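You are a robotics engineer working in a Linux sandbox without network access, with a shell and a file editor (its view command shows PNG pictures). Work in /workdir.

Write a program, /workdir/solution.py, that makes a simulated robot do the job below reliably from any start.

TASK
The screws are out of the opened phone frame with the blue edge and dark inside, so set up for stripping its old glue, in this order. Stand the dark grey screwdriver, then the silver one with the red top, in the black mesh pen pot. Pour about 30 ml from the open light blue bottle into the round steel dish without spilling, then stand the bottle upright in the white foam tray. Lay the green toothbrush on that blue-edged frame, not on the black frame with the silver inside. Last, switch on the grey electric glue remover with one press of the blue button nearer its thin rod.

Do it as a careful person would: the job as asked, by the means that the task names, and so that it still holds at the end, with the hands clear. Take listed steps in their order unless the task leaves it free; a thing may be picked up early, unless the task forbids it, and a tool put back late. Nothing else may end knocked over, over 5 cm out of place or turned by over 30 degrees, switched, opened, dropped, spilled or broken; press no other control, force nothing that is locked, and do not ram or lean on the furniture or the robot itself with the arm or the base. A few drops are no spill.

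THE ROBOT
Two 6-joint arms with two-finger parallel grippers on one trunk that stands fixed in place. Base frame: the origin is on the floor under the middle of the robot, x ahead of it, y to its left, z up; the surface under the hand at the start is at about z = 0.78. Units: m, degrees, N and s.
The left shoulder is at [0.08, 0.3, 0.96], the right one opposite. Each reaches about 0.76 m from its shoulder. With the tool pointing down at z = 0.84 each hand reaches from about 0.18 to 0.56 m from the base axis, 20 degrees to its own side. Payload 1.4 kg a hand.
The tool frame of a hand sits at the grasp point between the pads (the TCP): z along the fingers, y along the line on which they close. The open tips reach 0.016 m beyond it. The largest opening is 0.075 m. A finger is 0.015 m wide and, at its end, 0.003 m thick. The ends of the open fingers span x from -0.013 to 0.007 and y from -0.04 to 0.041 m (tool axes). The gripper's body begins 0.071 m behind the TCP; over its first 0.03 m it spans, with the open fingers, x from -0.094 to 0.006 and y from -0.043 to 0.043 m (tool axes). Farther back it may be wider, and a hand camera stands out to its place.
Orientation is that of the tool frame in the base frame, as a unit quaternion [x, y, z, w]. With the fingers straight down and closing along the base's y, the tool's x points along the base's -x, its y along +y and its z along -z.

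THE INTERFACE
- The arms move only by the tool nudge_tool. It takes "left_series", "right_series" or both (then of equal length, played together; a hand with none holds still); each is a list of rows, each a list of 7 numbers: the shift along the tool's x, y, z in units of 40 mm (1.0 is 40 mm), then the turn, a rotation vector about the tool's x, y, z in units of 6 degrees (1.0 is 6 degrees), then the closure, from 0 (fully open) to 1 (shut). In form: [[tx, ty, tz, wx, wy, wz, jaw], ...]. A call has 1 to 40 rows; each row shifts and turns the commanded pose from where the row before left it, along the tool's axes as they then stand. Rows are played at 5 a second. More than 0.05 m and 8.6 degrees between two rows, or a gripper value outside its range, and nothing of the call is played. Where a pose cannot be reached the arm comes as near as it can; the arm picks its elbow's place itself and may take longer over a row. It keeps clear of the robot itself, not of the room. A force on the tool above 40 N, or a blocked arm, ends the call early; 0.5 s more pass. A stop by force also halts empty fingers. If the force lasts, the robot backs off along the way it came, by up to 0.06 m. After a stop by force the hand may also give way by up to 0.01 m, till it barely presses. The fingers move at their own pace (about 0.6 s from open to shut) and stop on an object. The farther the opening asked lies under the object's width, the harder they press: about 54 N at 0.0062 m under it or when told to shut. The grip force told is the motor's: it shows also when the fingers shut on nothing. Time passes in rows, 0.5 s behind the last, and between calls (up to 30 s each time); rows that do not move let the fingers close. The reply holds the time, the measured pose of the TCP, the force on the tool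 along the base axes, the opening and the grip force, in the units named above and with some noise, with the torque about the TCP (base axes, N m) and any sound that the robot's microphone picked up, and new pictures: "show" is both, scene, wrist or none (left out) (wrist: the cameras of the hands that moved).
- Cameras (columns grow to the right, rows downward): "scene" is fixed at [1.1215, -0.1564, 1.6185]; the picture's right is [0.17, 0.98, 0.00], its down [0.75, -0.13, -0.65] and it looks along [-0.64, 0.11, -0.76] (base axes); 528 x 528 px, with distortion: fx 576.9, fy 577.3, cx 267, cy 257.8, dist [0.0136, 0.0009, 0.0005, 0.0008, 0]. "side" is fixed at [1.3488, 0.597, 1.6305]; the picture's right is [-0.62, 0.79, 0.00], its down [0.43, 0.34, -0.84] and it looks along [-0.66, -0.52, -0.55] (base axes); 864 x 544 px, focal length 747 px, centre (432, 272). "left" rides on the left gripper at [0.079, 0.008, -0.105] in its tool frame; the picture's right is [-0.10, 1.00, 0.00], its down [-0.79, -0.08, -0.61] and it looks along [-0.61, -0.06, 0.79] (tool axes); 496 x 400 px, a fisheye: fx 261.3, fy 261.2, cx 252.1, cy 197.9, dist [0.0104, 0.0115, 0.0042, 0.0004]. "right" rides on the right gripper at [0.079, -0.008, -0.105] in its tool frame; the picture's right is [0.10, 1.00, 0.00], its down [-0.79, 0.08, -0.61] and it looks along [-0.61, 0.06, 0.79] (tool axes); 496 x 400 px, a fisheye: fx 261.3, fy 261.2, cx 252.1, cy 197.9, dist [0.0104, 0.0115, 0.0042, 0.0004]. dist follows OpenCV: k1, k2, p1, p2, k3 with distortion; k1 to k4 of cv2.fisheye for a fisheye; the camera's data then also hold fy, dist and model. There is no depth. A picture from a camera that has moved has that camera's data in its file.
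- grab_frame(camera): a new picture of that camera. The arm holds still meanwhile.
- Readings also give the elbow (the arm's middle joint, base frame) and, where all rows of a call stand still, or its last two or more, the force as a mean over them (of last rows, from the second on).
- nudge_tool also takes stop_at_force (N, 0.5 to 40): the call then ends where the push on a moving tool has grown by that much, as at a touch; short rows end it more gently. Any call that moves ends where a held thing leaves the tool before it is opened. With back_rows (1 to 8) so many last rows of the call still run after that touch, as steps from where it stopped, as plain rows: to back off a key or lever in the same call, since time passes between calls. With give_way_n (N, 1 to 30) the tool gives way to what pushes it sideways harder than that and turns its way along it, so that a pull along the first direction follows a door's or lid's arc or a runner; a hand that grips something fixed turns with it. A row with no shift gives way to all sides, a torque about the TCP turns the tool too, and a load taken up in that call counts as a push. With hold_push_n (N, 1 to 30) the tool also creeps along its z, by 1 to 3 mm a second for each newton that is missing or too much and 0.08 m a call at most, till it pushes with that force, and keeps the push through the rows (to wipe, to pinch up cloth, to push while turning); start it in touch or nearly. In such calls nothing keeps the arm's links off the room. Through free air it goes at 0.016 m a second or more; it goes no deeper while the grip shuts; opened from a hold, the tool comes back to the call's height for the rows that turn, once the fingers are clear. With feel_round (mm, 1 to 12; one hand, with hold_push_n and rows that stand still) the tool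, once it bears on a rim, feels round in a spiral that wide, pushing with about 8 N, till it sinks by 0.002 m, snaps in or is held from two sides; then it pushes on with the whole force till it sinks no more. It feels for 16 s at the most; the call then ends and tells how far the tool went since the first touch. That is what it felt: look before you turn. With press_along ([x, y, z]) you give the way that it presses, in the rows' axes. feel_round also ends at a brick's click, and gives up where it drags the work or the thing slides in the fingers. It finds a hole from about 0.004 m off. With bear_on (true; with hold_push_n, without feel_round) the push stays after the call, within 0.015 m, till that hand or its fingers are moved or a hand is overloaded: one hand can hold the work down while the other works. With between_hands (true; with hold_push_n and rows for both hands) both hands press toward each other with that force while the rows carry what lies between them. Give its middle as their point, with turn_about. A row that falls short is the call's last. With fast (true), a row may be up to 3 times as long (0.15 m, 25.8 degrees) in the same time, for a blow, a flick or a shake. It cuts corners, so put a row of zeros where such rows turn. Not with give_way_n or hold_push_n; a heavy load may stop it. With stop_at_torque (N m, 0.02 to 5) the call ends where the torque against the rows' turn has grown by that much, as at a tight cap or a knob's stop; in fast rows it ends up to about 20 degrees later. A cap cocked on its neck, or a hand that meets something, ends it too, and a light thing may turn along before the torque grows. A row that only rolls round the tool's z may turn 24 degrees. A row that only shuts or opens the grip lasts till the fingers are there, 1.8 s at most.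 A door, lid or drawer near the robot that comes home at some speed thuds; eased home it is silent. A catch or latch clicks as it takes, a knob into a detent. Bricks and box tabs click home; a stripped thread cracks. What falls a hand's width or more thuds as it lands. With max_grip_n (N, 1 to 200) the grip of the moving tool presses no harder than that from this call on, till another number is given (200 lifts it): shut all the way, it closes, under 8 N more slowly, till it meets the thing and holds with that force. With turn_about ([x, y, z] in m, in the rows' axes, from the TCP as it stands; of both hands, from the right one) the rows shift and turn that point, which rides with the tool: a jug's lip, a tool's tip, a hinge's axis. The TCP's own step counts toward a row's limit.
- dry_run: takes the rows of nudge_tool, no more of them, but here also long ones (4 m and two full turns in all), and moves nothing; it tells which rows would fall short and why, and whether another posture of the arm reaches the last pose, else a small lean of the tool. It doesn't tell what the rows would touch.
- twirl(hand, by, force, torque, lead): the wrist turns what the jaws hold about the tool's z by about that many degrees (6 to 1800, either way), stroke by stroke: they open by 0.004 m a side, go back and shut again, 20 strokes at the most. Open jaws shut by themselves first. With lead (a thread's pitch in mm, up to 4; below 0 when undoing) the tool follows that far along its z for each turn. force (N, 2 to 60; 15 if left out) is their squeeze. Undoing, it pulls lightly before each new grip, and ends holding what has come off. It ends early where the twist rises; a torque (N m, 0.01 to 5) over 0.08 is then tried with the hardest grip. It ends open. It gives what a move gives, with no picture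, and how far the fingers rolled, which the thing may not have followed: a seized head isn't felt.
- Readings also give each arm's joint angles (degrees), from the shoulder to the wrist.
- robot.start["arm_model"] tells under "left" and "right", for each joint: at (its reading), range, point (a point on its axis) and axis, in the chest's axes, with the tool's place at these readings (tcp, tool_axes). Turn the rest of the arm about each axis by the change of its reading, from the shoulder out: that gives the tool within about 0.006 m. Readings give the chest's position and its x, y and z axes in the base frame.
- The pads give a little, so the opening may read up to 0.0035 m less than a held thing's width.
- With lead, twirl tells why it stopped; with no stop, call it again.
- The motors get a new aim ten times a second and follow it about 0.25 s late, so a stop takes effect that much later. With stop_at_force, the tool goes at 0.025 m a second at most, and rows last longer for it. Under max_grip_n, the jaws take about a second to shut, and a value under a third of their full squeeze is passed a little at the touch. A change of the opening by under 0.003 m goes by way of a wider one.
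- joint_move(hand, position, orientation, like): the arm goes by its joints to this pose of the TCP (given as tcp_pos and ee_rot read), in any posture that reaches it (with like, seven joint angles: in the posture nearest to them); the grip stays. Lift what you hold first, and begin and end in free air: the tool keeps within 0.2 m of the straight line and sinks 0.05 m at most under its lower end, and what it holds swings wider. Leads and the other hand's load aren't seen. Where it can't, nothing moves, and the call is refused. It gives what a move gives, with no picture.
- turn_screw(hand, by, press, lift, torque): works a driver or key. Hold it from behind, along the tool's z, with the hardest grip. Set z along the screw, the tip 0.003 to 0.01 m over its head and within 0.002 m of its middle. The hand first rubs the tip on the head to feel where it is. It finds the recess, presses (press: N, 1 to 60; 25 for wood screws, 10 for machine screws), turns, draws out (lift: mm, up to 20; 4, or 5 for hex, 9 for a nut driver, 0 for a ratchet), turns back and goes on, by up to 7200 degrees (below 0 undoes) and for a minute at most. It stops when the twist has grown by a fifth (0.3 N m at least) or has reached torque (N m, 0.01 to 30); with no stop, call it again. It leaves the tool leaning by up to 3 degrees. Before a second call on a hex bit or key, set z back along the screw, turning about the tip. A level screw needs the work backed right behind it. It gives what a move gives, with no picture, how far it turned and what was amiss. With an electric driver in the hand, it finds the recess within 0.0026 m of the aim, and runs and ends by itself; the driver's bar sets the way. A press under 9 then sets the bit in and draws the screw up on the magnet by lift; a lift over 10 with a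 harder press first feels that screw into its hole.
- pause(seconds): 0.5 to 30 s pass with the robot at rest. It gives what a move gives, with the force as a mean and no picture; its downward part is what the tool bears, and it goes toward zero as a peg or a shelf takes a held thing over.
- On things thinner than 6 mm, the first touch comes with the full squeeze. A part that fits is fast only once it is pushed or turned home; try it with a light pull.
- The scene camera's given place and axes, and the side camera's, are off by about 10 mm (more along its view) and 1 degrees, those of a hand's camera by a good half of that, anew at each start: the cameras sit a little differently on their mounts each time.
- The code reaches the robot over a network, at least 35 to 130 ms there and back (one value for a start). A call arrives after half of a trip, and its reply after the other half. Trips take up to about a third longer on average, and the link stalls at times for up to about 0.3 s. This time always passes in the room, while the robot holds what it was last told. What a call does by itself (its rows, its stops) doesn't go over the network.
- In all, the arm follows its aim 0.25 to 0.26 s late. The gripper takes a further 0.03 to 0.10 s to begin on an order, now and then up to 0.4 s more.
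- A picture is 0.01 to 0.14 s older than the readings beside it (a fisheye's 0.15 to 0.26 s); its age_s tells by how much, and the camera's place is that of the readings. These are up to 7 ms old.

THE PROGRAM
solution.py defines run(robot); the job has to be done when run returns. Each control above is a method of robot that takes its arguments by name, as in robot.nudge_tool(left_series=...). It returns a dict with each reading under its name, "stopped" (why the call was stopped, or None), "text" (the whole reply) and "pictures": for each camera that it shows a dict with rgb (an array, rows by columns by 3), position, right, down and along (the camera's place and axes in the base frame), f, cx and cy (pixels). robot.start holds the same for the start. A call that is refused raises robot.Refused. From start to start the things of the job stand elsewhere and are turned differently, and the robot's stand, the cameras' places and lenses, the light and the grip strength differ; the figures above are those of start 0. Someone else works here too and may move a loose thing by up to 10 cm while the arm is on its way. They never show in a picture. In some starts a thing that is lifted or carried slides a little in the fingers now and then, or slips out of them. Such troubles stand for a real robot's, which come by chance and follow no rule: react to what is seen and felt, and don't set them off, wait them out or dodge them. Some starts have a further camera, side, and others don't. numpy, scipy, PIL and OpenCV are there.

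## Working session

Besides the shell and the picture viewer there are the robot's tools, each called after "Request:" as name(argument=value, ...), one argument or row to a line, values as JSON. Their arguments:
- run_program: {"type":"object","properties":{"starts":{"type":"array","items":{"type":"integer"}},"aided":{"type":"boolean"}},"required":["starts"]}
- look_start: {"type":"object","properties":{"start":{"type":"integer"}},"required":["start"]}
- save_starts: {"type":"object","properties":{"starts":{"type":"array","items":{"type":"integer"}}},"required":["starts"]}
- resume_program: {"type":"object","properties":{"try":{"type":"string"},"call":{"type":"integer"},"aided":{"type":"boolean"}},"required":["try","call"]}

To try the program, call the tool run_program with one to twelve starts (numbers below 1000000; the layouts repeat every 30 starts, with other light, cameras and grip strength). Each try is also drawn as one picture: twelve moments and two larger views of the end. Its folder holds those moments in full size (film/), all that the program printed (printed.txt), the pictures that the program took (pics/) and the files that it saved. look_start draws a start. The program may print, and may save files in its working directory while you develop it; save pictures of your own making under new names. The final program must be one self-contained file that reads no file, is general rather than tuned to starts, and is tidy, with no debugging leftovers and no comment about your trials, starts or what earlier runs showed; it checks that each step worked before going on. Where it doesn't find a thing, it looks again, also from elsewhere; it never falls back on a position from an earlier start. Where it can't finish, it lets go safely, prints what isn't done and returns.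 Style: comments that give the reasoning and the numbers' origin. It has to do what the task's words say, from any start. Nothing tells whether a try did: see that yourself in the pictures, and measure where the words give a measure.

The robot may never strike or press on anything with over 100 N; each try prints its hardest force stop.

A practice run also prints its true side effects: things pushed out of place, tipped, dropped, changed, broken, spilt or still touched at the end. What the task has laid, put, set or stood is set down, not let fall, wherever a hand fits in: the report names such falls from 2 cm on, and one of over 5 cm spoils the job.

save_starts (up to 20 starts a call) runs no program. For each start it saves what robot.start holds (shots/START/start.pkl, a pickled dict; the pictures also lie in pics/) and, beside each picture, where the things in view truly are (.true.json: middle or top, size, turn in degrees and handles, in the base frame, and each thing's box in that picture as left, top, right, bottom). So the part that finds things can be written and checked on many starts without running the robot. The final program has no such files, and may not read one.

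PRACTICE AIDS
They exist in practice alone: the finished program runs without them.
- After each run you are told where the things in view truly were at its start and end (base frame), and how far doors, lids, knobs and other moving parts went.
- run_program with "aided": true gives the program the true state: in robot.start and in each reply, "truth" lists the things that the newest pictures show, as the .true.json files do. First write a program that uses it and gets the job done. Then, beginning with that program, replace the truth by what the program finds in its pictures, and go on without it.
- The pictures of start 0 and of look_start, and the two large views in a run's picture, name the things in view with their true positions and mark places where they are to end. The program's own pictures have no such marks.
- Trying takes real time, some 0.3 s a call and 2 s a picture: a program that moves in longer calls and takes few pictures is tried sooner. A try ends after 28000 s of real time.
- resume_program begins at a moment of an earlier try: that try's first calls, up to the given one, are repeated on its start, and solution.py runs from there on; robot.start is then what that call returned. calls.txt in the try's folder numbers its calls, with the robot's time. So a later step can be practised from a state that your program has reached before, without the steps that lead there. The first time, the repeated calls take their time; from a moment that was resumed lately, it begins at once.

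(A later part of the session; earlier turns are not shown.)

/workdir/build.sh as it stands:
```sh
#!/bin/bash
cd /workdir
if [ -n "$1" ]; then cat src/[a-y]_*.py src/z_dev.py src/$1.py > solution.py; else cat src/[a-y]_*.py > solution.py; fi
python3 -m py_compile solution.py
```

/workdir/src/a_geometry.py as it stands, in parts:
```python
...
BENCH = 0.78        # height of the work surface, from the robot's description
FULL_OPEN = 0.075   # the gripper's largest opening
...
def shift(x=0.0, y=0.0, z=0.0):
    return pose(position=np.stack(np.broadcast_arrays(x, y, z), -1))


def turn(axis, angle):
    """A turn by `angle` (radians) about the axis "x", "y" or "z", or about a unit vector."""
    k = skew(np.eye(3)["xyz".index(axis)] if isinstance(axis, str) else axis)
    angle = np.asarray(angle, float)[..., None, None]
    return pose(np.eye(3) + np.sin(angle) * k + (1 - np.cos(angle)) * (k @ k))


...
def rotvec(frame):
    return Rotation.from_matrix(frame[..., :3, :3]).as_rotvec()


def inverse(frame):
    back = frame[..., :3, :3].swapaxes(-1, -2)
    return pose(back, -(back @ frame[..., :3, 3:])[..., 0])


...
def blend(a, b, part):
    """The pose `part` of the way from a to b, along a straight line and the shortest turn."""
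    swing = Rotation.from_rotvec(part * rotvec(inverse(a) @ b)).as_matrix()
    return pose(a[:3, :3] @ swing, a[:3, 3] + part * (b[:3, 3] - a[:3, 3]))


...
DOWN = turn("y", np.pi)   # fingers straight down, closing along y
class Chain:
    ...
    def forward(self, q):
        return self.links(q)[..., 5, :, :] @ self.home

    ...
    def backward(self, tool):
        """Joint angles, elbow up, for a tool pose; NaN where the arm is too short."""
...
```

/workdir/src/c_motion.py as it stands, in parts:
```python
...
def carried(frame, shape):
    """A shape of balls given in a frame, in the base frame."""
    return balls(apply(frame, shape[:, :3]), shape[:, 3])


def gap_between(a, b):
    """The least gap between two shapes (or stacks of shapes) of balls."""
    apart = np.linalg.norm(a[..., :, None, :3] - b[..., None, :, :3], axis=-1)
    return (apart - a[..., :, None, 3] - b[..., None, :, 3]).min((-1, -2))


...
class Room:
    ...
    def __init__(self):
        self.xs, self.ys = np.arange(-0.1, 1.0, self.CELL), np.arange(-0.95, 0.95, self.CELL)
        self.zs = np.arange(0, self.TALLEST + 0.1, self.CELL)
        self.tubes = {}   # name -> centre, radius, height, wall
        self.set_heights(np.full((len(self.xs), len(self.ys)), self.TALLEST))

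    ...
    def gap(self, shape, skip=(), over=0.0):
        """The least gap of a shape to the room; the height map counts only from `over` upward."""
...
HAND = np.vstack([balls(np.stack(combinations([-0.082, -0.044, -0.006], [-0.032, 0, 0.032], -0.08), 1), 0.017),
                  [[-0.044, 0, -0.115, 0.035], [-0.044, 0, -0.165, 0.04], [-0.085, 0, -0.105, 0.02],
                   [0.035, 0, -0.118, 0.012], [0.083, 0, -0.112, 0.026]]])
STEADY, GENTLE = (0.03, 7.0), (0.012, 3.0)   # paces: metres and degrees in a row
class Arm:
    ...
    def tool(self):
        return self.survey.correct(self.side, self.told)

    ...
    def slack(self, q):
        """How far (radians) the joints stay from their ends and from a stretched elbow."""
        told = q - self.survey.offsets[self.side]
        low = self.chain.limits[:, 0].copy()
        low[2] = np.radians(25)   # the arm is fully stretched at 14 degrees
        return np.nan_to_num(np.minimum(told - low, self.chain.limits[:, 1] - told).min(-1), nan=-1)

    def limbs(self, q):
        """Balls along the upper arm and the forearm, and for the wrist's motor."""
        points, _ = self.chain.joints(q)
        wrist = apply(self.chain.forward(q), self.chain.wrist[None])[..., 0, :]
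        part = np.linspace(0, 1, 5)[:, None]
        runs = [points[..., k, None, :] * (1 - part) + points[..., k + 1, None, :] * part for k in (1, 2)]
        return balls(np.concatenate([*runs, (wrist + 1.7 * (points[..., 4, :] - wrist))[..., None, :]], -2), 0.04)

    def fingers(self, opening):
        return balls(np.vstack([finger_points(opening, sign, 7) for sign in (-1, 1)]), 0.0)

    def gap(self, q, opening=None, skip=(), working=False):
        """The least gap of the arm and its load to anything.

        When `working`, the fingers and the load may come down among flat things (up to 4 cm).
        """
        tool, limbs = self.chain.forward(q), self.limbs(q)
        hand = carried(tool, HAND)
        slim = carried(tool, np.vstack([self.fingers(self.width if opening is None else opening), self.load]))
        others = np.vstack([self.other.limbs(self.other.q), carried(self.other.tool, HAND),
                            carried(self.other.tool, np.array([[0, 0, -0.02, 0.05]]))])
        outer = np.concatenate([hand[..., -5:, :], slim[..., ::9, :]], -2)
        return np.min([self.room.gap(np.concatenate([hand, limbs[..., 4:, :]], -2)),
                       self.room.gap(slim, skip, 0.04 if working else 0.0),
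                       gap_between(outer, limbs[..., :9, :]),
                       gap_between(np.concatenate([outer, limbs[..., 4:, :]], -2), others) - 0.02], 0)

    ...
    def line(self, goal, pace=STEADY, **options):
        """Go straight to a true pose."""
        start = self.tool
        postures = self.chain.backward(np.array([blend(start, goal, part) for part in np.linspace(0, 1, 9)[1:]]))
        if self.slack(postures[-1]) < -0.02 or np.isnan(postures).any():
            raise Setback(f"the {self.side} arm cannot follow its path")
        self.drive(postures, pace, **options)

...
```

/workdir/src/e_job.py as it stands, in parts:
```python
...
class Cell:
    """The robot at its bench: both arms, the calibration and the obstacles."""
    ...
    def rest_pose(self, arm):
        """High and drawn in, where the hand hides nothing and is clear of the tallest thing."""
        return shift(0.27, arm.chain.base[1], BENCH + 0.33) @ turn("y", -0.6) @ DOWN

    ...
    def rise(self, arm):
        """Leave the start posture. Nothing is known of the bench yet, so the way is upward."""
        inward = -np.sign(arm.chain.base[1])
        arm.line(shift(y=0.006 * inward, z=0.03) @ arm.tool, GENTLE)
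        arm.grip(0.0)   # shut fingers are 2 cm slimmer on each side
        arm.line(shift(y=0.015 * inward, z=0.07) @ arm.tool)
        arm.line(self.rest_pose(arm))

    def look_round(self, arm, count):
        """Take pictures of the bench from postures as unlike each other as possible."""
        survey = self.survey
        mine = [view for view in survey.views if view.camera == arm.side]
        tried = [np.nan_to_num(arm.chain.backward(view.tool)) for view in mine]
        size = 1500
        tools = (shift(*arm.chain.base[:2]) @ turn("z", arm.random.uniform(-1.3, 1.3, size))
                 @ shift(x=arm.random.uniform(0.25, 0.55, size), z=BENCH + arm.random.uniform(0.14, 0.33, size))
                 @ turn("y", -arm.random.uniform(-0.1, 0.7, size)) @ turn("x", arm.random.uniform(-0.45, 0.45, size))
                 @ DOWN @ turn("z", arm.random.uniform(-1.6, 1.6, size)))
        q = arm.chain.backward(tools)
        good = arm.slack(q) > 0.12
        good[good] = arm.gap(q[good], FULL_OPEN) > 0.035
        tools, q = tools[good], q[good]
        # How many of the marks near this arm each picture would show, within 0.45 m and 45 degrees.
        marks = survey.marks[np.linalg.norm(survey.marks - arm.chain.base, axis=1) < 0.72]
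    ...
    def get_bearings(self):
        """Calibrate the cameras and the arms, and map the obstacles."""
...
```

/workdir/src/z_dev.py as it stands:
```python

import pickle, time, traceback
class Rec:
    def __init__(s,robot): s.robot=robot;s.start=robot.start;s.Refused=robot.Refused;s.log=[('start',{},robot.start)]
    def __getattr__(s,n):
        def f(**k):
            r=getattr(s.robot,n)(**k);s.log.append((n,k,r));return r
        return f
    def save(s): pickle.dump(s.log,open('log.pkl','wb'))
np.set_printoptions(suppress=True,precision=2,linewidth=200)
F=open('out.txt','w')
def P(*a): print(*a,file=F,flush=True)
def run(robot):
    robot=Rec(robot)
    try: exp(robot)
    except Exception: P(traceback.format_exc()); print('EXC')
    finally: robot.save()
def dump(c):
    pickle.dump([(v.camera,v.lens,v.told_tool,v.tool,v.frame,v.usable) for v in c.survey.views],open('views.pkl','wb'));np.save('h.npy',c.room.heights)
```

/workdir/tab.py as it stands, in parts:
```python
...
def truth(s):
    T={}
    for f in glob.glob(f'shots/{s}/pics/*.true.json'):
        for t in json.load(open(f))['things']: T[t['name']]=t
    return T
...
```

```bash
cd /workdir; cat tab.py; python3 - <<'E'
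import tab,numpy as np
for s in (0,12,13,15,17,21,23,28):
    t=tab.truth(s)
    print(s)
    for k,v in t.items():
        if any(w in k for w in ('can','spray','bottle','pot','heat')): print('   ',k,{a:b for a,b in v.items() if a in('middle','top','size')})
E
```

```text
import json,glob,pickle,numpy as np
def truth(s):
    T={}
    for f in glob.glob(f'shots/{s}/pics/*.true.json'):
        for t in json.load(open(f))['things']: T[t['name']]=t
    return T
if __name__=='__main__':
    names=set()
    TT={s:truth(s) for s in range(40)}
    for T in TT.values(): names|=set(T)
    for n in sorted(names):
        P=np.array([T[n].get('centre',T[n].get('top')) for T in TT.values() if n in T])
        Y=np.array([T[n].get('yaw',0) for T in TT.values() if n in T])
        S=np.array([T[n].get('size',[0]) for T in TT.values() if n in T])
        print(f'{n:32s}',len(P),P.min(0),P.max(0),'yaw',Y.min(),Y.max(),'size',S.min(0),S.max(0))
    for s in range(40):
        d=pickle.load(open(f'shots/{s}/start.pkl','rb'))
        p=d['pictures']; T=TT[s]
        print(s,list(p)[3:],p['scene']['position'].round(2),p['scene']['rgb'].shape[:2],round(p['scene']['f']),p['left']['rgb'].shape[:2],round(p['left']['f']),d['left_tcp_pos'],d['chest position'],T['foam screen tray']['top'],T['foam screen tray']['yaw'])
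0
    pen pot {'size': [0.08, 0.08, 0.098]}
    alcohol bottle {'size': [0.037, 0.037, 0.123]}
12
    pen pot {'size': [0.08, 0.08, 0.098]}
    alcohol bottle {'size': [0.037, 0.037, 0.123]}
    contact cleaner can {'size': [0.066, 0.066, 0.231]}
    contact cleaner spray button {}
13
    pen pot {'size': [0.08, 0.08, 0.098]}
    alcohol bottle {'size': [0.037, 0.037, 0.123]}
    alcohol bottle cap {'size': [0.024, 0.024, 0.016]}
    contact cleaner can {'size': [0.066, 0.066, 0.231]}
15
    pen pot {'size': [0.08, 0.08, 0.098]}
    alcohol bottle {'size': [0.037, 0.037, 0.123]}
17
    pen pot {'size': [0.08, 0.08, 0.098]}
    alcohol bottle {'size': [0.037, 0.037, 0.123]}
    alcohol bottle cap {'size': [0.024, 0.024, 0.016]}
    contact cleaner can {'size': [0.066, 0.066, 0.231]}
21
    pen pot {'size': [0.08, 0.08, 0.098]}
    alcohol bottle {'size': [0.037, 0.037, 0.123]}
    alcohol bottle cap {'size': [0.024, 0.024, 0.016]}
    contact cleaner can {'size': [0.066, 0.066, 0.231]}
23
    pen pot {'size': [0.08, 0.08, 0.098]}
    alcohol bottle {'size': [0.037, 0.037, 0.123]}
    contact cleaner can {'size': [0.066, 0.066, 0.231]}
    contact cleaner spray button {}
28
    pen pot {'size': [0.08, 0.08, 0.098]}
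    alcohol bottle {'size': [0.037, 0.037, 0.123]}
    contact cleaner can {'size': [0.066, 0.066, 0.231]}
    contact cleaner spray button {}
```

```bash
cd /workdir; python3 - <<'E'
import tab,numpy as np
for s in range(30):
    t=tab.truth(s)
    o=[s]
    for k in ('contact cleaner can','alcohol bottle','pen pot'):
        o.append(t[k]['centre'][:2] if k in t else None)
    print(*o)
t=tab.truth(13)
for k,v in t.items(): print(k,{a:b for a,b in v.items() if a not in('name','box')})
E
```

```text
0 None [0.619, -0.291] [0.47, 0.026]
1 [0.446, -0.447] [0.626, -0.231] [0.48, 0.07]
2 [0.446, -0.447] [0.64, -0.262] [0.47, 0.071]
3 None [0.614, -0.279] [0.391, 0.036]
4 None [0.624, -0.26] [0.493, 0.009]
5 [0.446, -0.447] [0.637, -0.267] [0.401, 0.098]
6 None [0.636, -0.313] [0.461, 0.011]
7 None [0.631, -0.287] [0.384, 0.047]
8 None [0.614, -0.291] [0.466, 0.009]
9 [0.446, -0.447] [0.589, -0.369] [0.458, 0.067]
10 [0.446, -0.447] [0.602, -0.368] [0.464, 0.07]
11 [0.446, -0.447] [0.619, -0.258] [0.455, 0.062]
12 [0.446, -0.397] [0.637, -0.219] [0.402, 0.152]
13 [0.396, -0.397] [0.585, -0.217] [0.34, 0.123]
14 None [0.624, -0.321] [0.462, 0.027]
15 None [0.252, -0.626] [0.296, -0.272]
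16 [0.446, -0.447] [0.637, -0.262] [0.465, 0.065]
17 [0.396, -0.397] [0.574, -0.158] [0.389, 0.121]
18 [0.446, -0.447] [0.616, -0.224] [0.474, 0.057]
19 [0.446, -0.447] [0.633, -0.207] [0.412, 0.072]
20 [0.446, -0.447] [0.631, -0.271] [0.4, 0.084]
21 [0.396, -0.397] [0.587, -0.215] [0.396, 0.121]
22 [0.446, -0.447] [0.621, -0.259] [0.407, 0.106]
23 [0.446, -0.397] [0.595, -0.338] [0.4, 0.157]
24 [0.446, -0.447] [0.629, -0.277] [0.503, 0.071]
25 [0.446, -0.447] [0.626, -0.204] [0.48, 0.07]
26 [0.446, -0.447] [0.627, -0.224] [0.48, 0.07]
27 [0.446, -0.447] [0.634, -0.262] [0.48, 0.07]
28 [0.446, -0.397] [0.62, -0.172] [0.387, 0.143]
29 [0.446, -0.447] [0.613, -0.204] [0.48, 0.07]
grey precision screwdriver {'centre': [0.345, 0.264, 0.787], 'size': [0.107, 0.014, 0.014], 'yaw': 125.0, 'tilt': 2, 'foot_top_z': [0.778, 0.796]}
pen pot {'centre': [0.34, 0.123, 0.829], 'size': [0.08, 0.08, 0.098], 'yaw': -142.0, 'tilt': 0, 'foot_top_z': [0.78, 0.878]}
silver precision screwdriver {'centre': [0.436, 0.362, 0.786], 'size': [0.128, 0.011, 0.011], 'yaw': -148.0, 'tilt': 2, 'foot_top_z': [0.779, 0.794]}
alcohol bottle {'centre': [0.585, -0.217, 0.841], 'size': [0.037, 0.037, 0.123], 'yaw': -161.0, 'tilt': 0, 'foot_top_z': [0.78, 0.903]}
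steel screw dish {'centre': [0.59, -0.07, 0.792], 'size': [0.092, 0.09, 0.025], 'yaw': -90.0, 'tilt': 0, 'foot_top_z': [0.78, 0.805]}
foam screen tray {'top': [0.67, -0.22, 0.784], 'size': [0.166, 0.078], 'yaw': -90.0}
cleaning toothbrush {'centre': [0.478, 0.268, 0.786], 'size': [0.188, 0.019, 0.011], 'yaw': -56.0, 'tilt': 0, 'foot_top_z': [0.78, 0.791]}
blue phone frame {'centre': [0.398, -0.03, 0.786], 'size': [0.075, 0.162, 0.009], 'yaw': -123.0, 'tilt': 0, 'foot_top_z': [0.782, 0.791]}
glue remover power button {'centre': [0.404, -0.121, 0.807], 'handles': [[0.404, -0.121, 0.808]], 'moves': 'slides', 'axis': [0.0, 0.0, -1.0], 'now': -0.0, 'shut_open': [0.0, 0.002]}
alcohol bottle cap {'centre': [0.53, -0.27, 0.788], 'size': [0.024, 0.024, 0.016], 'yaw': -90.0, 'tilt': 1, 'foot_top_z': [0.78, 0.796]}
grey screwdriver swivel top {'centre': [0.379, 0.215, 0.789], 'moves': 'turns', 'axis': [-0.57, 0.82, -0.03], 'pivot': [0.382, 0.211, 0.789], 'now': -0.0, 'shut_open': [0.0, 360.0]}
peeled screen film {'centre': [0.461, -0.213, 0.78], 'corners': [[0.541, -0.193, 0.781], [0.386, -0.167, 0.78], [0.378, -0.233, 0.78], [0.538, -0.265, 0.78]], 'top_z': 0.783, 'own_corners': [[0.386, -0.167, 0.78], [0.378, -0.233, 0.78], [0.538, -0.265, 0.78], [0.541, -0.193, 0.781]], 'lies_open': 1.0}
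opening pick {'centre': [0.602, -0.309, 0.78], 'size': [0.023, 0.026, 0.001], 'yaw': -70.0, 'tilt': 0, 'foot_top_z': [0.78, 0.781]}
contact cleaner can {'centre': [0.396, -0.397, 0.896], 'size': [0.066, 0.066, 0.231], 'yaw': 154.0, 'tilt': 0, 'foot_top_z': [0.78, 1.011]}
black phone frame {'centre': [0.383, -0.294, 0.784], 'size': [0.081, 0.153, 0.009], 'yaw': -90.0, 'tilt': 0, 'foot_top_z': [0.78, 0.789]}
```

View /workdir/start0/pics/000_side.png

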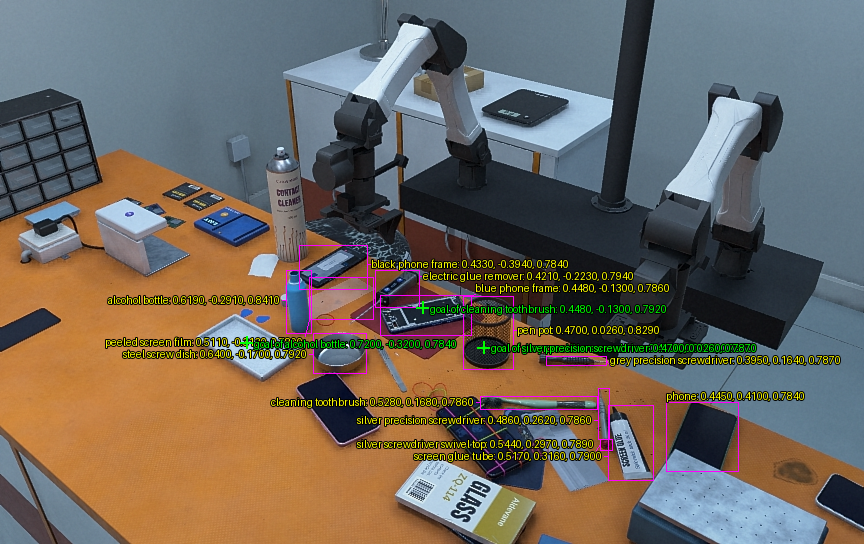

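```bash
cd /workdir; python3 - <<'E'
import re
p='src/e_job.py';s=open(p).read()
old=s[s.index('        inward = -np.sign'):s.index('    def look_round')]
new='''        arm.line(shift(z=0.035) @ arm.tool, GENTLE)
        via = blend(arm.tool, self.rest_pose(arm), 0.4)
        via[2, 3] = BENCH + 0.24
        arm.line(via)
        arm.line(self.rest_pose(arm))

'''
s=s.replace(old,new)
s=s.replace("z=BENCH + arm.random.uniform(0.14, 0.33, size))","z=BENCH + arm.random.uniform(0.14, 0.36, size))").replace("size = 1500","size = 2500")
open(p,'w').write(s)
p='src/c_motion.py';s=open(p).read()
s=s.replace('''        self.tubes = {}   # name -> centre, radius, height, wall
''','''        # name -> centre, radius, height, wall; the first is the post in the middle of the beam
        self.tubes = {"post": (np.zeros(2), 0.05, 1.0, 0.05)}
''')
open(p,'w').write(s)
E
./build.sh z_exp
```

```text
(no output)
```

Request:
run_program(
  starts=[13,15,19],
)

```text
start 13: the program ran to its end; ended at 9 s after 8 calls; force stops 0; side effects: none; picture: runs/008_start13/film.png
truly, at the start (base frame, m): grey precision screwdriver middle [0.345, 0.264, 0.787], turned 125.0 degrees; pen pot middle [0.34, 0.123, 0.829], turned -142.0 degrees; silver precision screwdriver middle [0.436, 0.362, 0.786], turned -148.0 degrees; alcohol bottle middle [0.585, -0.217, 0.841], turned -161.0 degrees; steel screw dish middle [0.59, -0.07, 0.792], turned -90.0 degrees; foam screen tray top [0.67, -0.22, 0.784], turned -90.0 degrees; cleaning toothbrush middle [0.478, 0.268, 0.786], turned -56.0 degrees; blue phone frame middle [0.398, -0.03, 0.786], turned -123.0 degrees; glue remover power button middle [0.404, -0.121, 0.807], slid to -0.0 (shut 0.0, open 0.002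); alcohol bottle cap middle [0.53, -0.27, 0.788], turned -90.0 degrees; grey screwdriver swivel top middle [0.379, 0.215, 0.789], turned to -0.0 degrees (shut 0.0, open 360.0); peeled screen film middle [0.461, -0.213, 0.78], its own corners [[0.386, -0.167, 0.78], [0.378, -0.233, 0.78], [0.538, -0.265, 0.78], [0.541, -0.193, 0.781]], 100% lying open; opening pick middle [0.593, -0.269, 0.78], turned 60.0 degrees; contact cleaner can middle [0.396, -0.397, 0.896], turned 154.0 degrees; opening pick middle [0.602, -0.309, 0.78], turned -70.0 degrees; black phone frame middle [0.383, -0.294, 0.784], turned -90.0 degrees
truly, at the end (base frame, m): grey precision screwdriver middle [0.345, 0.264, 0.787], turned 125.0 degrees; pen pot middle [0.34, 0.123, 0.829], turned -142.0 degrees; silver precision screwdriver middle [0.436, 0.362, 0.786], turned -148.0 degrees; alcohol bottle middle [0.585, -0.217, 0.841], turned -161.0 degrees; steel screw dish middle [0.59, -0.07, 0.792], turned -90.0 degrees; foam screen tray top [0.67, -0.22, 0.784], turned -90.0 degrees; cleaning toothbrush middle [0.478, 0.268, 0.786], turned -56.0 degrees; blue phone frame middle [0.398, -0.03, 0.786], turned -123.0 degrees; glue remover power button middle [0.404, -0.121, 0.807], slid to -0.0 (shut 0.0, open 0.002); contact cleaner spray button middle [0.396, -0.397, 1.021], slid to -0.0 (shut 0.0, open 0.002); contact cleaner can middle [0.396, -0.397, 0.896], turned 154.0 degrees; black phone frame middle [0.383, -0.294, 0.784], turned -90.0 degrees; grey screwdriver swivel top middle [0.379, 0.215, 0.789], turned to -0.0 degrees (shut 0.0, open 360.0); glue remover speed button middle [0.363, -0.123, 0.807], slid to -0.0 (shut 0.0, open 0.002); electric glue remover middle [0.371, -0.123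, 0.794], turned 3.0 degrees; peeled screen film middle [0.461, -0.213, 0.78], its own corners [[0.386, -0.167, 0.78], [0.378, -0.233, 0.78], [0.538, -0.265, 0.78], [0.541, -0.193, 0.781]], 100% lying open
truly, parts that move: glue remover power button slides from 0 (shut) to 2 (open) mm: -0 at the start, -0 to -0 on the way, -0 at the end; grey screwdriver swivel top turns from 0 (shut) to 360 (open) degrees: -0 at the start, -0 to -0 on the way, -0 at the end; contact cleaner spray button slides from 0 (shut) to 2 (open) mm: -0 at the start, -0 to -0 on the way, -0 at the end; glue remover speed button slides from 0 (shut) to 2 (open) mm: -0 at the start, -0 to -0 on the way, -0 at the end
EXC

start 15: the program ran to its end; ended at 5 s after 8 calls; force stops 0; side effects: none; picture: runs/008_start15/film.png
truly, at the start (base frame, m): grey precision screwdriver middle [0.395, -0.163, 0.787], turned 80.0 degrees; pen pot middle [0.296, -0.272, 0.829], turned -20.0 degrees; silver precision screwdriver middle [0.528, -0.158, 0.786], turned 167.0 degrees; alcohol bottle middle [0.252, -0.626, 0.841], turned -44.0 degrees; steel screw dish middle [0.332, -0.573, 0.792], turned -135.0 degrees; foam screen tray top [0.283, -0.735, 0.784], turned -135.0 degrees; cleaning toothbrush middle [0.492, -0.255, 0.786], turned -101.0 degrees; blue phone frame middle [0.224, -0.406, 0.786], turned -169.0 degrees; work mat middle [0.225, -0.424, 0.781], turned -135.0 degrees; grey screwdriver swivel top middle [0.385, -0.222, 0.789], turned to -0.0 degrees (shut 0.0, open 360.0); electric glue remover middle [0.139, -0.449, 0.793], turned -42.0 degrees; glue remover rod middle [0.216, -0.517, 0.794], turned to 0.0 degrees (shut 0.0, open 360.0); tweezers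 spring leg middle [0.353, -0.489, 0.785], turned to -0.0 degrees (shut 0.0, open 3.0); steel tweezers middle [0.356, -0.488, 0.781], turned -164.0 degrees; orange rubber band middle [0.44, -0.409, 0.782]; orange rubber band middle [0.43, -0.437, 0.781]
truly, at the end (base frame, m): grey precision screwdriver middle [0.395, -0.163, 0.787], turned 80.0 degrees; pen pot middle [0.298, -0.272, 0.829], turned -20.0 degrees; silver precision screwdriver middle [0.528, -0.158, 0.786], turned 167.0 degrees; alcohol bottle middle [0.252, -0.626, 0.841], turned -44.0 degrees; steel screw dish middle [0.332, -0.573, 0.792], turned -135.0 degrees; foam screen tray top [0.283, -0.735, 0.784], turned -135.0 degrees; cleaning toothbrush middle [0.492, -0.255, 0.786], turned -101.0 degrees; blue phone frame middle [0.224, -0.406, 0.786], turned -169.0 degrees; work mat middle [0.225, -0.424, 0.781], turned -135.0 degrees; grey screwdriver swivel top middle [0.385, -0.222, 0.789], turned to -0.0 degrees (shut 0.0, open 360.0); electric glue remover middle [0.139, -0.449, 0.793], turned -42.0 degrees; tweezers spring leg middle [0.353, -0.489, 0.785], turned to -0.0 degrees (shut 0.0, open 3.0); glue remover rod middle [0.216, -0.517, 0.794], turned to 0.0 degrees (shut 0.0, open 360.0); steel tweezers middle [0.356, -0.488, 0.781], turned -164.0 degrees; orange rubber band middle [0.44, -0.409, 0.782]; orange rubber band middle [0.43, -0.437, 0.781]
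truly, parts that move: grey screwdriver swivel top turns from 0 (shut) to 360 (open) degrees: -0 at the start, -0 to -0 on the way, -0 at the end; glue remover rod turns from 0 (shut) to 360 (open) degrees: 0 at the start, 0 to 0 on the way, 0 at the end; tweezers spring leg turns from 0 (shut) to 3 (open) degrees: -0 at the start, -0 to -0 on the way, -0 at the end
EXC

start 19: the program ran to its end; ended at 9 s after 8 calls; force stops 0; side effects: none; picture: runs/008_start19/film.png
truly, at the start (base frame, m): grey precision screwdriver middle [0.389, 0.153, 0.787], turned 16.0 degrees; pen pot middle [0.412, 0.072, 0.829], turned 5.0 degrees; silver precision screwdriver middle [0.486, 0.312, 0.786], turned -148.0 degrees; alcohol bottle middle [0.633, -0.207, 0.841], turned -107.0 degrees; steel screw dish middle [0.64, -0.12, 0.792], turned -90.0 degrees; foam screen tray top [0.72, -0.27, 0.784], turned -90.0 degrees; cleaning toothbrush middle [0.528, 0.218, 0.786], turned -56.0 degrees; blue phone frame middle [0.448, -0.08, 0.786], turned -123.0 degrees; glue remover power button middle [0.454, -0.171, 0.807], slid to -0.0 (shut 0.0, open 0.002); black phone frame middle [0.433, -0.344, 0.784], turned -90.0 degrees; glue remover speed button middle [0.413, -0.173, 0.807], slid to -0.0 (shut 0.0, open 0.002); contact cleaner can middle [0.446, -0.447, 0.896], turned 154.0 degrees; electric glue remover middle [0.421, -0.173, 0.794], turned 3.0 degrees; peeled screen film middle [0.511, -0.263, 0.78], its own corners [[0.436, -0.217, 0.78], [0.428, -0.283, 0.78], [0.588, -0.315, 0.78], [0.591, -0.243, 0.781]], 100% lying open; screen glue tube middle [0.517, 0.366, 0.79], turned -138.0 degrees; silver screwdriver swivel top middle [0.544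, 0.347, 0.789], turned to -0.0 degrees (shut 0.0, open 360.0)
truly, at the end (base frame, m): grey precision screwdriver middle [0.389, 0.153, 0.787], turned 16.0 degrees; pen pot middle [0.412, 0.072, 0.829], turned 5.0 degrees; silver precision screwdriver middle [0.486, 0.312, 0.786], turned -148.0 degrees; alcohol bottle middle [0.633, -0.207, 0.841], turned -107.0 degrees; steel screw dish middle [0.64, -0.12, 0.792], turned -90.0 degrees; foam screen tray top [0.72, -0.27, 0.784], turned -90.0 degrees; cleaning toothbrush middle [0.528, 0.218, 0.786], turned -56.0 degrees; blue phone frame middle [0.448, -0.08, 0.786], turned -123.0 degrees; glue remover power button middle [0.454, -0.171, 0.807], slid to -0.0 (shut 0.0, open 0.002); contact cleaner spray button middle [0.446, -0.447, 1.021], slid to -0.0 (shut 0.0, open 0.002); contact cleaner can middle [0.446, -0.447, 0.896], turned 154.0 degrees; glue remover speed button middle [0.413, -0.173, 0.807], slid to -0.0 (shut 0.0, open 0.002); grey screwdriver swivel top middle [0.332, 0.136, 0.788], turned to -0.0 degrees (shut 0.0, open 360.0); black phone frame middle [0.433, -0.344, 0.784], turned -90.0 degrees; electric glue remover middle [0.421, -0.173, 0.794], turned 3.0 degrees; phone middle [0.445, 0.46, 0.784], turned -82.0 degrees
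truly, parts that move: glue remover power button slides from 0 (shut) to 2 (open) mm: -0 at the start, -0 to -0 on the way, -0 at the end; glue remover speed button slides from 0 (shut) to 2 (open) mm: -0 at the start, -0 to -0 on the way, -0 at the end; silver screwdriver swivel top turns from 0 (shut) to 360 (open) degrees: -0 at the start, -0 to -0 on the way, -0 at the end; glue remover rod turns from 0 (shut) to 360 (open) degrees: 0 at the start, 0 to 0 on the way, 0 at the end; contact cleaner spray button slides from 0 (shut) to 2 (open) mm: -0 at the start, -0 to -0 on the way, -0 at the end; grey screwdriver swivel top turns from 0 (shut) to 360 (open) degrees: -0 at the start, -0 to -0 on the way, -0 at the end
EXC
```

```bash
cd /workdir; tail -n 9 runs/008_start*/out.txt | cut -c1-200; cat runs/008_start15/calls.txt | cut -c1-200
```

```text
==> runs/008_start13/out.txt <==
                       quantiles=q,
    ...<2 lines>...
                       out=out,
                       weights=wgt)
    previous = arr[previous_indexes]
               ~~~^^^^^^^^^^^^^^^^^^
IndexError: index 0 is out of bounds for axis 0 with size 0


==> runs/008_start15/out.txt <==
                       quantiles=q,
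    ...<2 lines>...
                       out=out,
                       weights=wgt)
    previous = arr[previous_indexes]
               ~~~^^^^^^^^^^^^^^^^^^
IndexError: index 0 is out of bounds for axis 0 with size 0


==> runs/008_start19/out.txt <==
                       quantiles=q,
    ...<2 lines>...
                       out=out,
                       weights=wgt)
    previous = arr[previous_indexes]
               ~~~^^^^^^^^^^^^^^^^^^
IndexError: index 0 is out of bounds for axis 0 with size 0

1 0.9 s nudge_tool
2 1.9 s nudge_tool
3 2.7 s nudge_tool
4 3.4 s nudge_tool
5 4.4 s nudge_tool
6 5.2 s nudge_tool
7 5.2 s grab_frame
8 5.3 s grab_frame
```

```bash
cd /workdir; cat > rp.py <<'E'
"""replay a recorded try offline: rp.load(dir) -> robot ; rp.code() -> namespace"""
import pickle,glob,numpy as np
np.set_printoptions(suppress=True,precision=3,linewidth=200)
class End(BaseException): pass
class Replay:
    class Refused(Exception): pass
    def __init__(s,d):
        s.log=pickle.load(open(d+'/log.pkl','rb'));s.start=s.log[0][2];s.i=0
    def __getattr__(s,n):
        def f(**k):
            s.i+=1
            if s.i>=len(s.log): raise End(f'log ended, wants {n}')
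            if s.log[s.i][0]!=n: raise End(f'call {s.i}: wants {n}, log has {s.log[s.i][0]}')
            return s.log[s.i][2]
        return f
def code(g=None):
    g={} if g is None else g
    for f in sorted(glob.glob('/workdir/src/[a-y]_*.py')): exec(compile(open(f).read(),f,'exec'),g)
    return g
def last(s): return sorted(glob.glob(f'/workdir/runs/*_start{s}'))[-1]
E
cat > t_dbg.py <<'E'
import rp;rp.code(globals())
r=rp.Replay(rp.last(19));c=Cell(r)
try: c.get_bearings()
except BaseException as e: print(repr(e))
arm=c.arms['left'];size=2500
print(c.survey.offsets,len(c.survey.marks))
tools = (shift(*arm.chain.base[:2]) @ turn("z", arm.random.uniform(-1.3, 1.3, size))
         @ shift(x=arm.random.uniform(0.25, 0.55, size), z=BENCH + arm.random.uniform(0.14, 0.36, size))
         @ turn("y", -arm.random.uniform(-0.1, 0.7, size)) @ turn("x", arm.random.uniform(-0.45, 0.45, size))
         @ DOWN @ turn("z", arm.random.uniform(-1.6, 1.6, size)))
q=arm.chain.backward(tools);g=arm.slack(q)>.12
print(g.sum(),np.sort(tools[g,2,3])[-10:],np.sort(arm.gap(q[g],FULL_OPEN))[-10:])
q=q[g];tool, limbs = arm.chain.forward(q), arm.limbs(q)
hand = carried(tool, HAND);slim=carried(tool,arm.fingers(.075))
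outer = np.concatenate([hand[..., -5:, :], slim[..., ::9, :]], -2)
for x in (c.room.gap(hand),c.room.gap(limbs[:,4:]),c.room.gap(slim),gap_between(outer, limbs[..., :9, :])): print(np.percentile(x,[0,10,50,90,100]))
E
python3 t_dbg.py
```

```text
IndexError('index 0 is out of bounds for axis 0 with size 0')
{'left': array([ 0.011,  0.004,  0.008,  0.011,  0.005, -0.071]), 'right': array([-0.005,  0.002,  0.004,  0.035,  0.011, -0.022])} 299
1380 [1.134 1.135 1.136 1.137 1.137 1.138 1.139 1.139 1.139 1.14 ] [0.03  0.031 0.031 0.031 0.031 0.031 0.031 0.032 0.032 0.032]
[-0.05  -0.026 -0.004  0.056  0.056]
[-0.047  0.032  0.056  0.056  0.056]
[-0.007  0.     0.     0.023  0.08 ]
[0.013 0.018 0.03  0.044 0.054]
```

```bash
cd /workdir; python3 - <<'E'
p='src/c_motion.py';s=open(p).read()
s=s.replace('''        outer = np.concatenate([hand[..., -5:, :], slim[..., ::9, :]], -2)
''','''        outer = np.concatenate([hand[..., -2:, :], slim[..., ::9, :]], -2)
''').replace('''gap_between(outer, limbs[..., :9, :]),''','''gap_between(outer, limbs[..., :9, :]) + 0.015,''').replace('''np.concatenate([outer, limbs[..., 4:, :]], -2), others)''','''np.concatenate([outer, hand[..., -5:-2, :], limbs[..., 4:, :]], -2),
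                                   others)''')
open(p,'w').write(s)
E
cat > t_dbg.py <<'E'
import rp,sys,traceback;rp.code(globals())
for s in sys.argv[1:]:
    r=rp.Replay(rp.last(s));c=Cell(r)
    try: c.get_bearings()
    except rp.End as e: print(e)
E
python3 t_dbg.py 13 15 19; ./build.sh z_exp
```

```text
log ended, wants nudge_toolTraceback (most recent call last):
  File "/workdir/t_dbg.py", line 4, in <module>
    try: c.get_bearings()
         ~~~~~~~~~~~~~~^^
  File "/workdir/src/e_job.py", line 82, in get_bearings
    self.look_round(arm, 4)             # above everything that could stand there
    ~~~~~~~~~~~~~~~^^^^^^^^
  File "/workdir/src/e_job.py", line 67, in look_round
    arm.travel(tools[nearest])
    ~~~~~~~~~~^^^^^^^^^^^^^^^^
  File "/workdir/src/c_motion.py", line 263, in travel
    raise Setback(f"the {self.side} arm finds no clear path")
Setback: the left arm finds no clear path
```

```bash
cd /workdir; cat > t_dbg.py <<'E'
import rp,sys,traceback;rp.code(globals())
r=rp.Replay(rp.last(15));c=Cell(r)
def tr(self,goal,pace=None):
    s,e=self.q,self.chain.backward(goal);print(np.degrees(s),np.degrees(e),goal[:3,3],self.tool[:3,3],self.chain.base);run=np.linspace(s,e,12)
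    print(self.gap(run));raise rp.End()
Arm.travel=tr
try: c.get_bearings()
except rp.End as e: print(e)
print(c.survey.offsets,c.survey.agreeing)
for l in r.log[:7]: print(l[2]['left_tcp_pos'],l[2]['left_joint angles'],l[2]['chest position'],l[2]['chest axes'])
E
python3 t_dbg.py
```

```text
[  0.3 -48.  165.5  21.7  91.2 -14.3] [ 18.498   0.165  75.448  73.35   76.941 -90.346] [0.413 0.188 1.133] [0.253 0.313 0.867] [0.06  0.3   0.919]
[-0.04  -0.035 -0.031 -0.026 -0.026 -0.001  0.     0.     0.008  0.027  0.045  0.056]

{'left': array([0., 0., 0., 0., 0., 0.]), 'right': array([ 0.016, -0.012, -0.024,  0.009, -0.008, -0.   ])} [157 151   0  55]
[0.2489, 0.3139, 0.8801] [0.4, -51.3, 0.0, 163.2, 27.2, 91.2, -15.2] [-0.0024, 0.0086, 0.96] [[1.0, 0.0001, 0.0028], [-0.0001, 1.0, -0.0098], [-0.0028, 0.0098, 0.9999]]
[0.2488, 0.3136, 0.8802] [0.4, -51.3, 0.0, 163.2, 27.2, 91.2, -15.2] [-0.0024, 0.0084, 0.96] [[1.0, 0.0, 0.0028], [0.0, 1.0, -0.0098], [-0.0028, 0.0098, 0.9999]]
[0.25, 0.3128, 0.877] [0.5, -49.3, 0.0, 163.1, 26.2, 91.3, -13.7] [-0.0024, 0.0084, 0.96] [[1.0, 0.0, 0.0028], [0.0, 1.0, -0.0098], [-0.0028, 0.0098, 0.9999]]
[0.2531, 0.3134, 0.8672] [0.3, -48.0, 0.0, 165.5, 21.7, 91.2, -14.3] [-0.0024, 0.0084, 0.96] [[1.0, 0.0, 0.0028], [0.0, 1.0, -0.0098], [-0.0028, 0.0098, 0.9999]]
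[0.2531, 0.3134, 0.8671] [0.3, -48.0, 0.0, 165.5, 21.7, 91.2, -14.3] [-0.0024, 0.0084, 0.96] [[1.0, 0.0, 0.0028], [0.0, 1.0, -0.0098], [-0.0028, 0.0098, 0.9999]]
[0.253, 0.3134, 0.8671] [0.3, -48.0, 0.0, 165.5, 21.7, 91.2, -14.3] [-0.0024, 0.0084, 0.96] [[1.0, 0.0, 0.0028], [0.0, 1.0, -0.0098], [-0.0028, 0.0098, 0.9999]]
[0.253, 0.3134, 0.867] [0.3, -48.0, 0.0, 165.5, 21.7, 91.2, -14.3] [-0.0024, 0.0084, 0.96] [[1.0, 0.0, 0.0028], [0.0, 1.0, -0.0098], [-0.0028, 0.0098, 0.9999]]
```

```bash
cd /workdir; python3 - <<'E'
import rp
r=rp.Replay(rp.last(15))
for l in r.log[1:7]:
    print(l[0],{k:(len(v),[round(x,2) for x in v[0]]) for k,v in l[1].items() if 'series' in k});print(l[2]['text'][:420].replace('\n',' | '))
E
ls runs/008_start15 runs/008_start15/film
```

```text
nudge_tool {'left_series': (3, [-0.18, 0.05, -0.22, -0.0, 0.0, 0.0, 0.0])}
time: 0.9 | left_tcp_pos: [0.2488, 0.3136, 0.8802] | left_ee_rot: [0.124, 0.929, 0.055, 0.345] | left_ft_force: [-0.3, -0.3, -0.7] | left_ft_torque: [-0.02, -0.02, 0.0] | left_grip_width: 0.075 | left_grip_force: 0.0 | left_joint angles: [0.4, -51.3, 0.0, 163.2, 27.2, 91.2, -15.2] | left_elbow: [-0.126, 0.301, 1.125] | left hand out of reach, approached as far as the arm can: row 1 (row 1: the arm would meet the robot's body; short by
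nudge_tool {'left_series': (5, [0.07, -0.06, 0.16, 0.02, 0.08, -0.21, 0.0])}
time: 1.9 | left_tcp_pos: [0.25, 0.3128, 0.877] | left_ee_rot: [0.112, 0.933, 0.05, 0.339] | left_ft_force: [-3.6, -2.5, -2.2] | left_ft_torque: [0.03, 0.02, 0.05] | left_grip_width: 0.075 | left_grip_force: 0.1 | left_joint angles: [0.5, -49.3, 0.0, 163.1, 26.2, 91.3, -13.7] | left_elbow: [-0.12, 0.3021, 1.132] | left hand out of reach, approached as far as the arm can: row 2 (row 2: the arm would meet the robot's body; short by 0.02
nudge_tool {'left_series': (11, [0.41, -0.06, 0.6, -0.02, -0.05, 0.13, 0.0])}
time: 2.7 | left_tcp_pos: [0.2531, 0.3134, 0.8672] | left_ee_rot: [0.115, 0.93, 0.052, 0.344] | left_ft_force: [-1.7, -0.5, 3.0] | left_ft_torque: [-0.01, 0.1, 0.03] | left_grip_width: 0.075 | left_grip_force: 0.1 | left_joint angles: [0.3, -48.0, 0.0, 165.5, 21.7, 91.2, -14.3] | left_elbow: [-0.1161, 0.301, 1.1369] | left hand out of reach, approached as far as the arm can: row 1 (row 1: the arm would meet the robot's body; short by 
nudge_tool {'right_series': (3, [-0.19, -0.05, -0.22, -0.0, -0.0, 0.0, 0.0])}
time: 3.4 | left_tcp_pos: [0.2531, 0.3134, 0.8671] | left_ee_rot: [0.115, 0.93, 0.052, 0.344] | left_ft_force: [-1.0, -1.5, 2.7] | left_ft_torque: [0.01, 0.04, 0.0] | left_grip_width: 0.075 | left_grip_force: 0.0 | left_joint angles: [0.3, -48.0, 0.0, 165.5, 21.7, 91.2, -14.3] | left_elbow: [-0.1161, 0.301, 1.1369] | right_tcp_pos: [0.2483, -0.3122, 0.8794] | right_ee_rot: [-0.128, 0.929, -0.049, 0.344] | right_ft_force: [-0.1, -0.6, -2.2
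nudge_tool {'right_series': (5, [0.09, 0.05, 0.16, -0.02, 0.12, 0.21, 0.0])}
time: 4.4 | left_tcp_pos: [0.253, 0.3134, 0.8671] | left_ee_rot: [0.115, 0.93, 0.052, 0.344] | left_ft_force: [-0.2, -0.5, 2.4] | left_ft_torque: [-0.01, 0.06, 0.05] | left_grip_width: 0.075 | left_grip_force: 0.1 | left_joint angles: [0.3, -48.0, 0.0, 165.5, 21.7, 91.2, -14.3] | left_elbow: [-0.1161, 0.301, 1.1369] | right_tcp_pos: [0.2493, -0.312, 0.877] | right_ee_rot: [-0.118, 0.932, -0.046, 0.34] | right_ft_force: [-1.0, 0.7, -1.0] | r
nudge_tool {'right_series': (11, [0.41, 0.05, 0.6, 0.01, -0.05, -0.14, 0.0])}
time: 5.2 | left_tcp_pos: [0.253, 0.3134, 0.867] | left_ee_rot: [0.115, 0.93, 0.052, 0.344] | left_ft_force: [-0.1, -0.3, 2.5] | left_ft_torque: [0.01, 0.04, 0.02] | left_grip_width: 0.075 | left_grip_force: 0.0 | left_joint angles: [0.3, -48.0, 0.0, 165.5, 21.7, 91.2, -14.3] | left_elbow: [-0.1161, 0.301, 1.1369] | right_tcp_pos: [0.2526, -0.3125, 0.8673] | right_ee_rot: [-0.117, 0.931, -0.046, 0.342] | right_ft_force: [-0.6, 0.8, 2.7] | r
runs/008_start15:
calls.txt
film
film.png
log.pkl
out.txt
pics
printed.txt
solution.py

runs/008_start15/film:
00_0s.png
01_0s.png
02_5s.png
03_5s.png
04_5s.png
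05_5s.png
06_5s.png
07_5s.png
08_5s.png
09_5s.png
10_5s.png
11_5s.png
```

View /workdir/shots/15/pics/000_side.png

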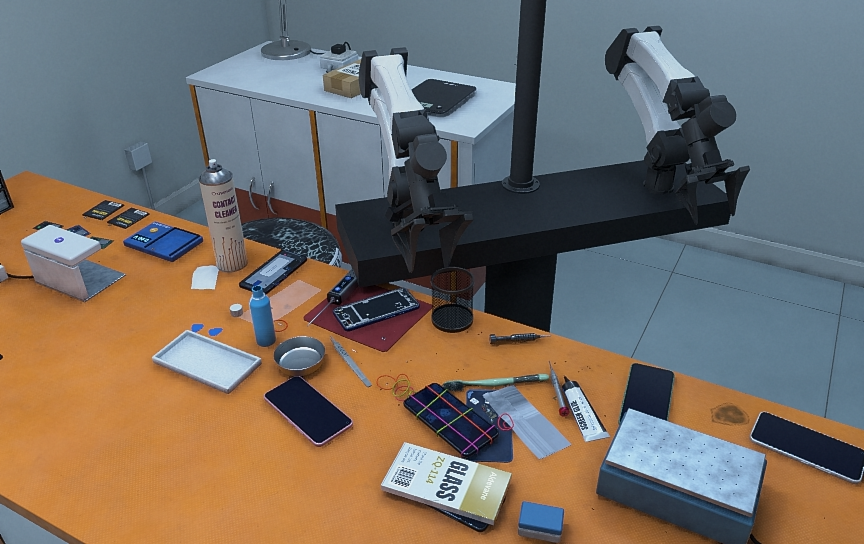

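```bash
cd /workdir; python3 - <<'E'
import rp
r=rp.Replay(rp.last(15))
for l in r.log[1:4]:
    print({k:v for k,v in l[2].items() if k not in('text','pictures') and not k.startswith(('left_','right_','chest'))})
print(r.log[2][2]['text'][330:900])
print([k for k in r.start])
E
```

```text
{'stopped': None, 'time': 0.9, 'left hand out of reach, approached as far as the arm can': "row 1 (row 1: the arm would meet the robot's body; short by 0.01 m and 0.0 degrees)", "left joints allow a turn about the tool's z of": [70.0, 0.0]}
{'stopped': None, 'time': 1.9, 'left hand out of reach, approached as far as the arm can': "row 2 (row 2: the arm would meet the robot's body; short by 0.023 m and 1.0 degrees)", "left joints allow a turn about the tool's z of": [80.0, 0.0]}
{'stopped': None, 'time': 2.7, 'left hand out of reach, approached as far as the arm can': "row 1 (row 1: the arm would meet the robot's body; short by 0.013 m and 0.0 degrees)", "left joints allow a turn about the tool's z of": [70.0, 0.0]}
ed as far as the arm can: row 2 (row 2: the arm would meet the robot's body; short by 0.023 m and 1.0 degrees)
right_tcp_pos: [0.2488, -0.3121, 0.8795]
right_ee_rot: [-0.128, 0.929, -0.049, 0.345]
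right_ft_force: [1.1, -0.3, -0.5]
right_ft_torque: [0.03, -0.04, 0.02]
right_grip_width: 0.075
right_grip_force: 0.0
right_joint angles: [0.1, -51.1, 0.0, 163.2, 27.1, 90.2, -15.7]
right_elbow: [-0.126, -0.3001, 1.1258]
left joints allow a turn about the tool's z of: [80.0, 0.0]
chest position: [-0.0024, 0.0084, 0.96]
chest axes: [[1.0, 0.0, 0.0028], [0.0, 1.0, -0.0098],
['stopped', 'text', 'time', 'left_tcp_pos', 'left_ee_rot', 'left_ft_force', 'left_ft_torque', 'left_grip_width', 'left_grip_force', 'left_joint angles', 'left_elbow', 'right_tcp_pos', 'right_ee_rot', 'right_ft_force', 'right_ft_torque', 'right_grip_width', 'right_grip_force', 'right_joint angles', 'right_elbow', 'chest position', 'chest axes', 'pictures', 'arm_model']
```

```bash
cd /workdir; cat > src/z_probe.py <<'E'
def exp(robot):
    c=Cell(robot)
    for a in c.arms.values(): c.rise(a)
    a=c.arms['right'];out=[];rng=np.random.default_rng(1);q0=a.chain.backward(a.aim)
    while len(out)<500:
        q=rng.uniform(a.chain.limits[:,0]+.05,a.chain.limits[:,1]-.05);q[0]=rng.uniform(-1.7,1.7);q[2]=rng.uniform(1.3,3.0)
        T=a.chain.forward(q)
        if not(.79<T[2,3]<1.1) or T[2,2]>.3 or np.linalg.norm(T[:2,3]-a.chain.base[:2])>.36: continue
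        if abs(a.chain.backward(T)-q).max()>.01 or np.isnan(a.chain.backward(T)).any(): continue
        run=np.linspace(q0,q,41);Ts=a.chain.forward(run);st=inverse(Ts[:-1])@Ts[1:]
        rows=np.c_[st[:,:3,3]/.04,np.degrees(rotvec(st))/6,np.zeros(40)].tolist()
        r=robot.dry_run(right_series=rows);out.append((run,r['text']))
    pickle.dump(out,open('probe.pkl','wb'))
E
./build.sh z_probe
```

```text
(no output)
```

Request:
run_program(
  starts=[0],
)

```text
start 0: the program ran to its end; ended at 43 s after 506 calls; force stops 0; side effects: none; picture: runs/009_start0/film.png
truly, at the start (base frame, m): grey precision screwdriver middle [0.395, 0.164, 0.787], turned 125.0 degrees; pen pot middle [0.47, 0.026, 0.829], turned 82.0 degrees; silver precision screwdriver middle [0.486, 0.262, 0.786], turned -148.0 degrees; alcohol bottle middle [0.619, -0.291, 0.841], turned -57.0 degrees; steel screw dish middle [0.64, -0.17, 0.792], turned -90.0 degrees; foam screen tray top [0.72, -0.32, 0.784], turned -90.0 degrees; cleaning toothbrush middle [0.528, 0.168, 0.786], turned -56.0 degrees; blue phone frame middle [0.448, -0.13, 0.786], turned -123.0 degrees; glue remover power button middle [0.454, -0.221, 0.807], slid to -0.0 (shut 0.0, open 0.002); glue remover speed button middle [0.413, -0.223, 0.807], slid to -0.0 (shut 0.0, open 0.002); electric glue remover middle [0.421, -0.223, 0.794], turned 3.0 degrees; black phone frame middle [0.433, -0.394, 0.784], turned -90.0 degrees; screen glue tube middle [0.517, 0.316, 0.79], turned -138.0 degrees; phone middle [0.445, 0.41, 0.784], turned -82.0 degrees; peeled screen film middle [0.511, -0.313, 0.78], its own corners [[0.436, -0.267, 0.78], [0.428, -0.333, 0.78], [0.588, -0.365, 0.78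], [0.591, -0.293, 0.781]], 100% lying open; silver screwdriver swivel top middle [0.544, 0.297, 0.789], turned to -0.0 degrees (shut 0.0, open 360.0)
truly, at the end (base frame, m): grey precision screwdriver middle [0.395, 0.164, 0.787], turned 125.0 degrees; pen pot middle [0.47, 0.026, 0.829], turned 82.0 degrees; silver precision screwdriver middle [0.486, 0.262, 0.786], turned -148.0 degrees; alcohol bottle middle [0.619, -0.291, 0.841], turned -57.0 degrees; steel screw dish middle [0.64, -0.17, 0.792], turned -90.0 degrees; foam screen tray top [0.72, -0.32, 0.784], turned -90.0 degrees; cleaning toothbrush middle [0.528, 0.168, 0.786], turned -56.0 degrees; blue phone frame middle [0.448, -0.13, 0.786], turned -123.0 degrees; glue remover power button middle [0.454, -0.221, 0.807], slid to -0.0 (shut 0.0, open 0.002); contact cleaner spray button middle [0.446, -0.497, 1.021], slid to -0.0 (shut 0.0, open 0.002); contact cleaner can middle [0.446, -0.497, 0.896], turned 154.0 degrees; glue remover speed button middle [0.413, -0.223, 0.807], slid to -0.0 (shut 0.0, open 0.002); electric glue remover middle [0.421, -0.223, 0.794], turned 3.0 degrees; black phone frame middle [0.433, -0.394, 0.784], turned -90.0 degrees; phone middle [0.445, 0.41, 0.784], turned -82.0 degrees; grey screwdriver swivel top middle [0.429, 0.115, 0.789], turned to -0.0 degrees (shut 0.0, open 360.0)
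truly, parts that move: glue remover power button slides from 0 (shut) to 2 (open) mm: -0 at the start, -0 to -0 on the way, -0 at the end; glue remover speed button slides from 0 (shut) to 2 (open) mm: -0 at the start, -0 to -0 on the way, -0 at the end; silver screwdriver swivel top turns from 0 (shut) to 360 (open) degrees: -0 at the start, -0 to -0 on the way, -0 at the end; glue remover rod turns from 0 (shut) to 360 (open) degrees: 0 at the start, 0 to 0 on the way, 0 at the end; contact cleaner spray button slides from 0 (shut) to 2 (open) mm: -0 at the start, -0 to -0 on the way, -0 at the end; grey screwdriver swivel top turns from 0 (shut) to 360 (open) degrees: -0 at the start, -0 to -0 on the way, -0 at the end
```

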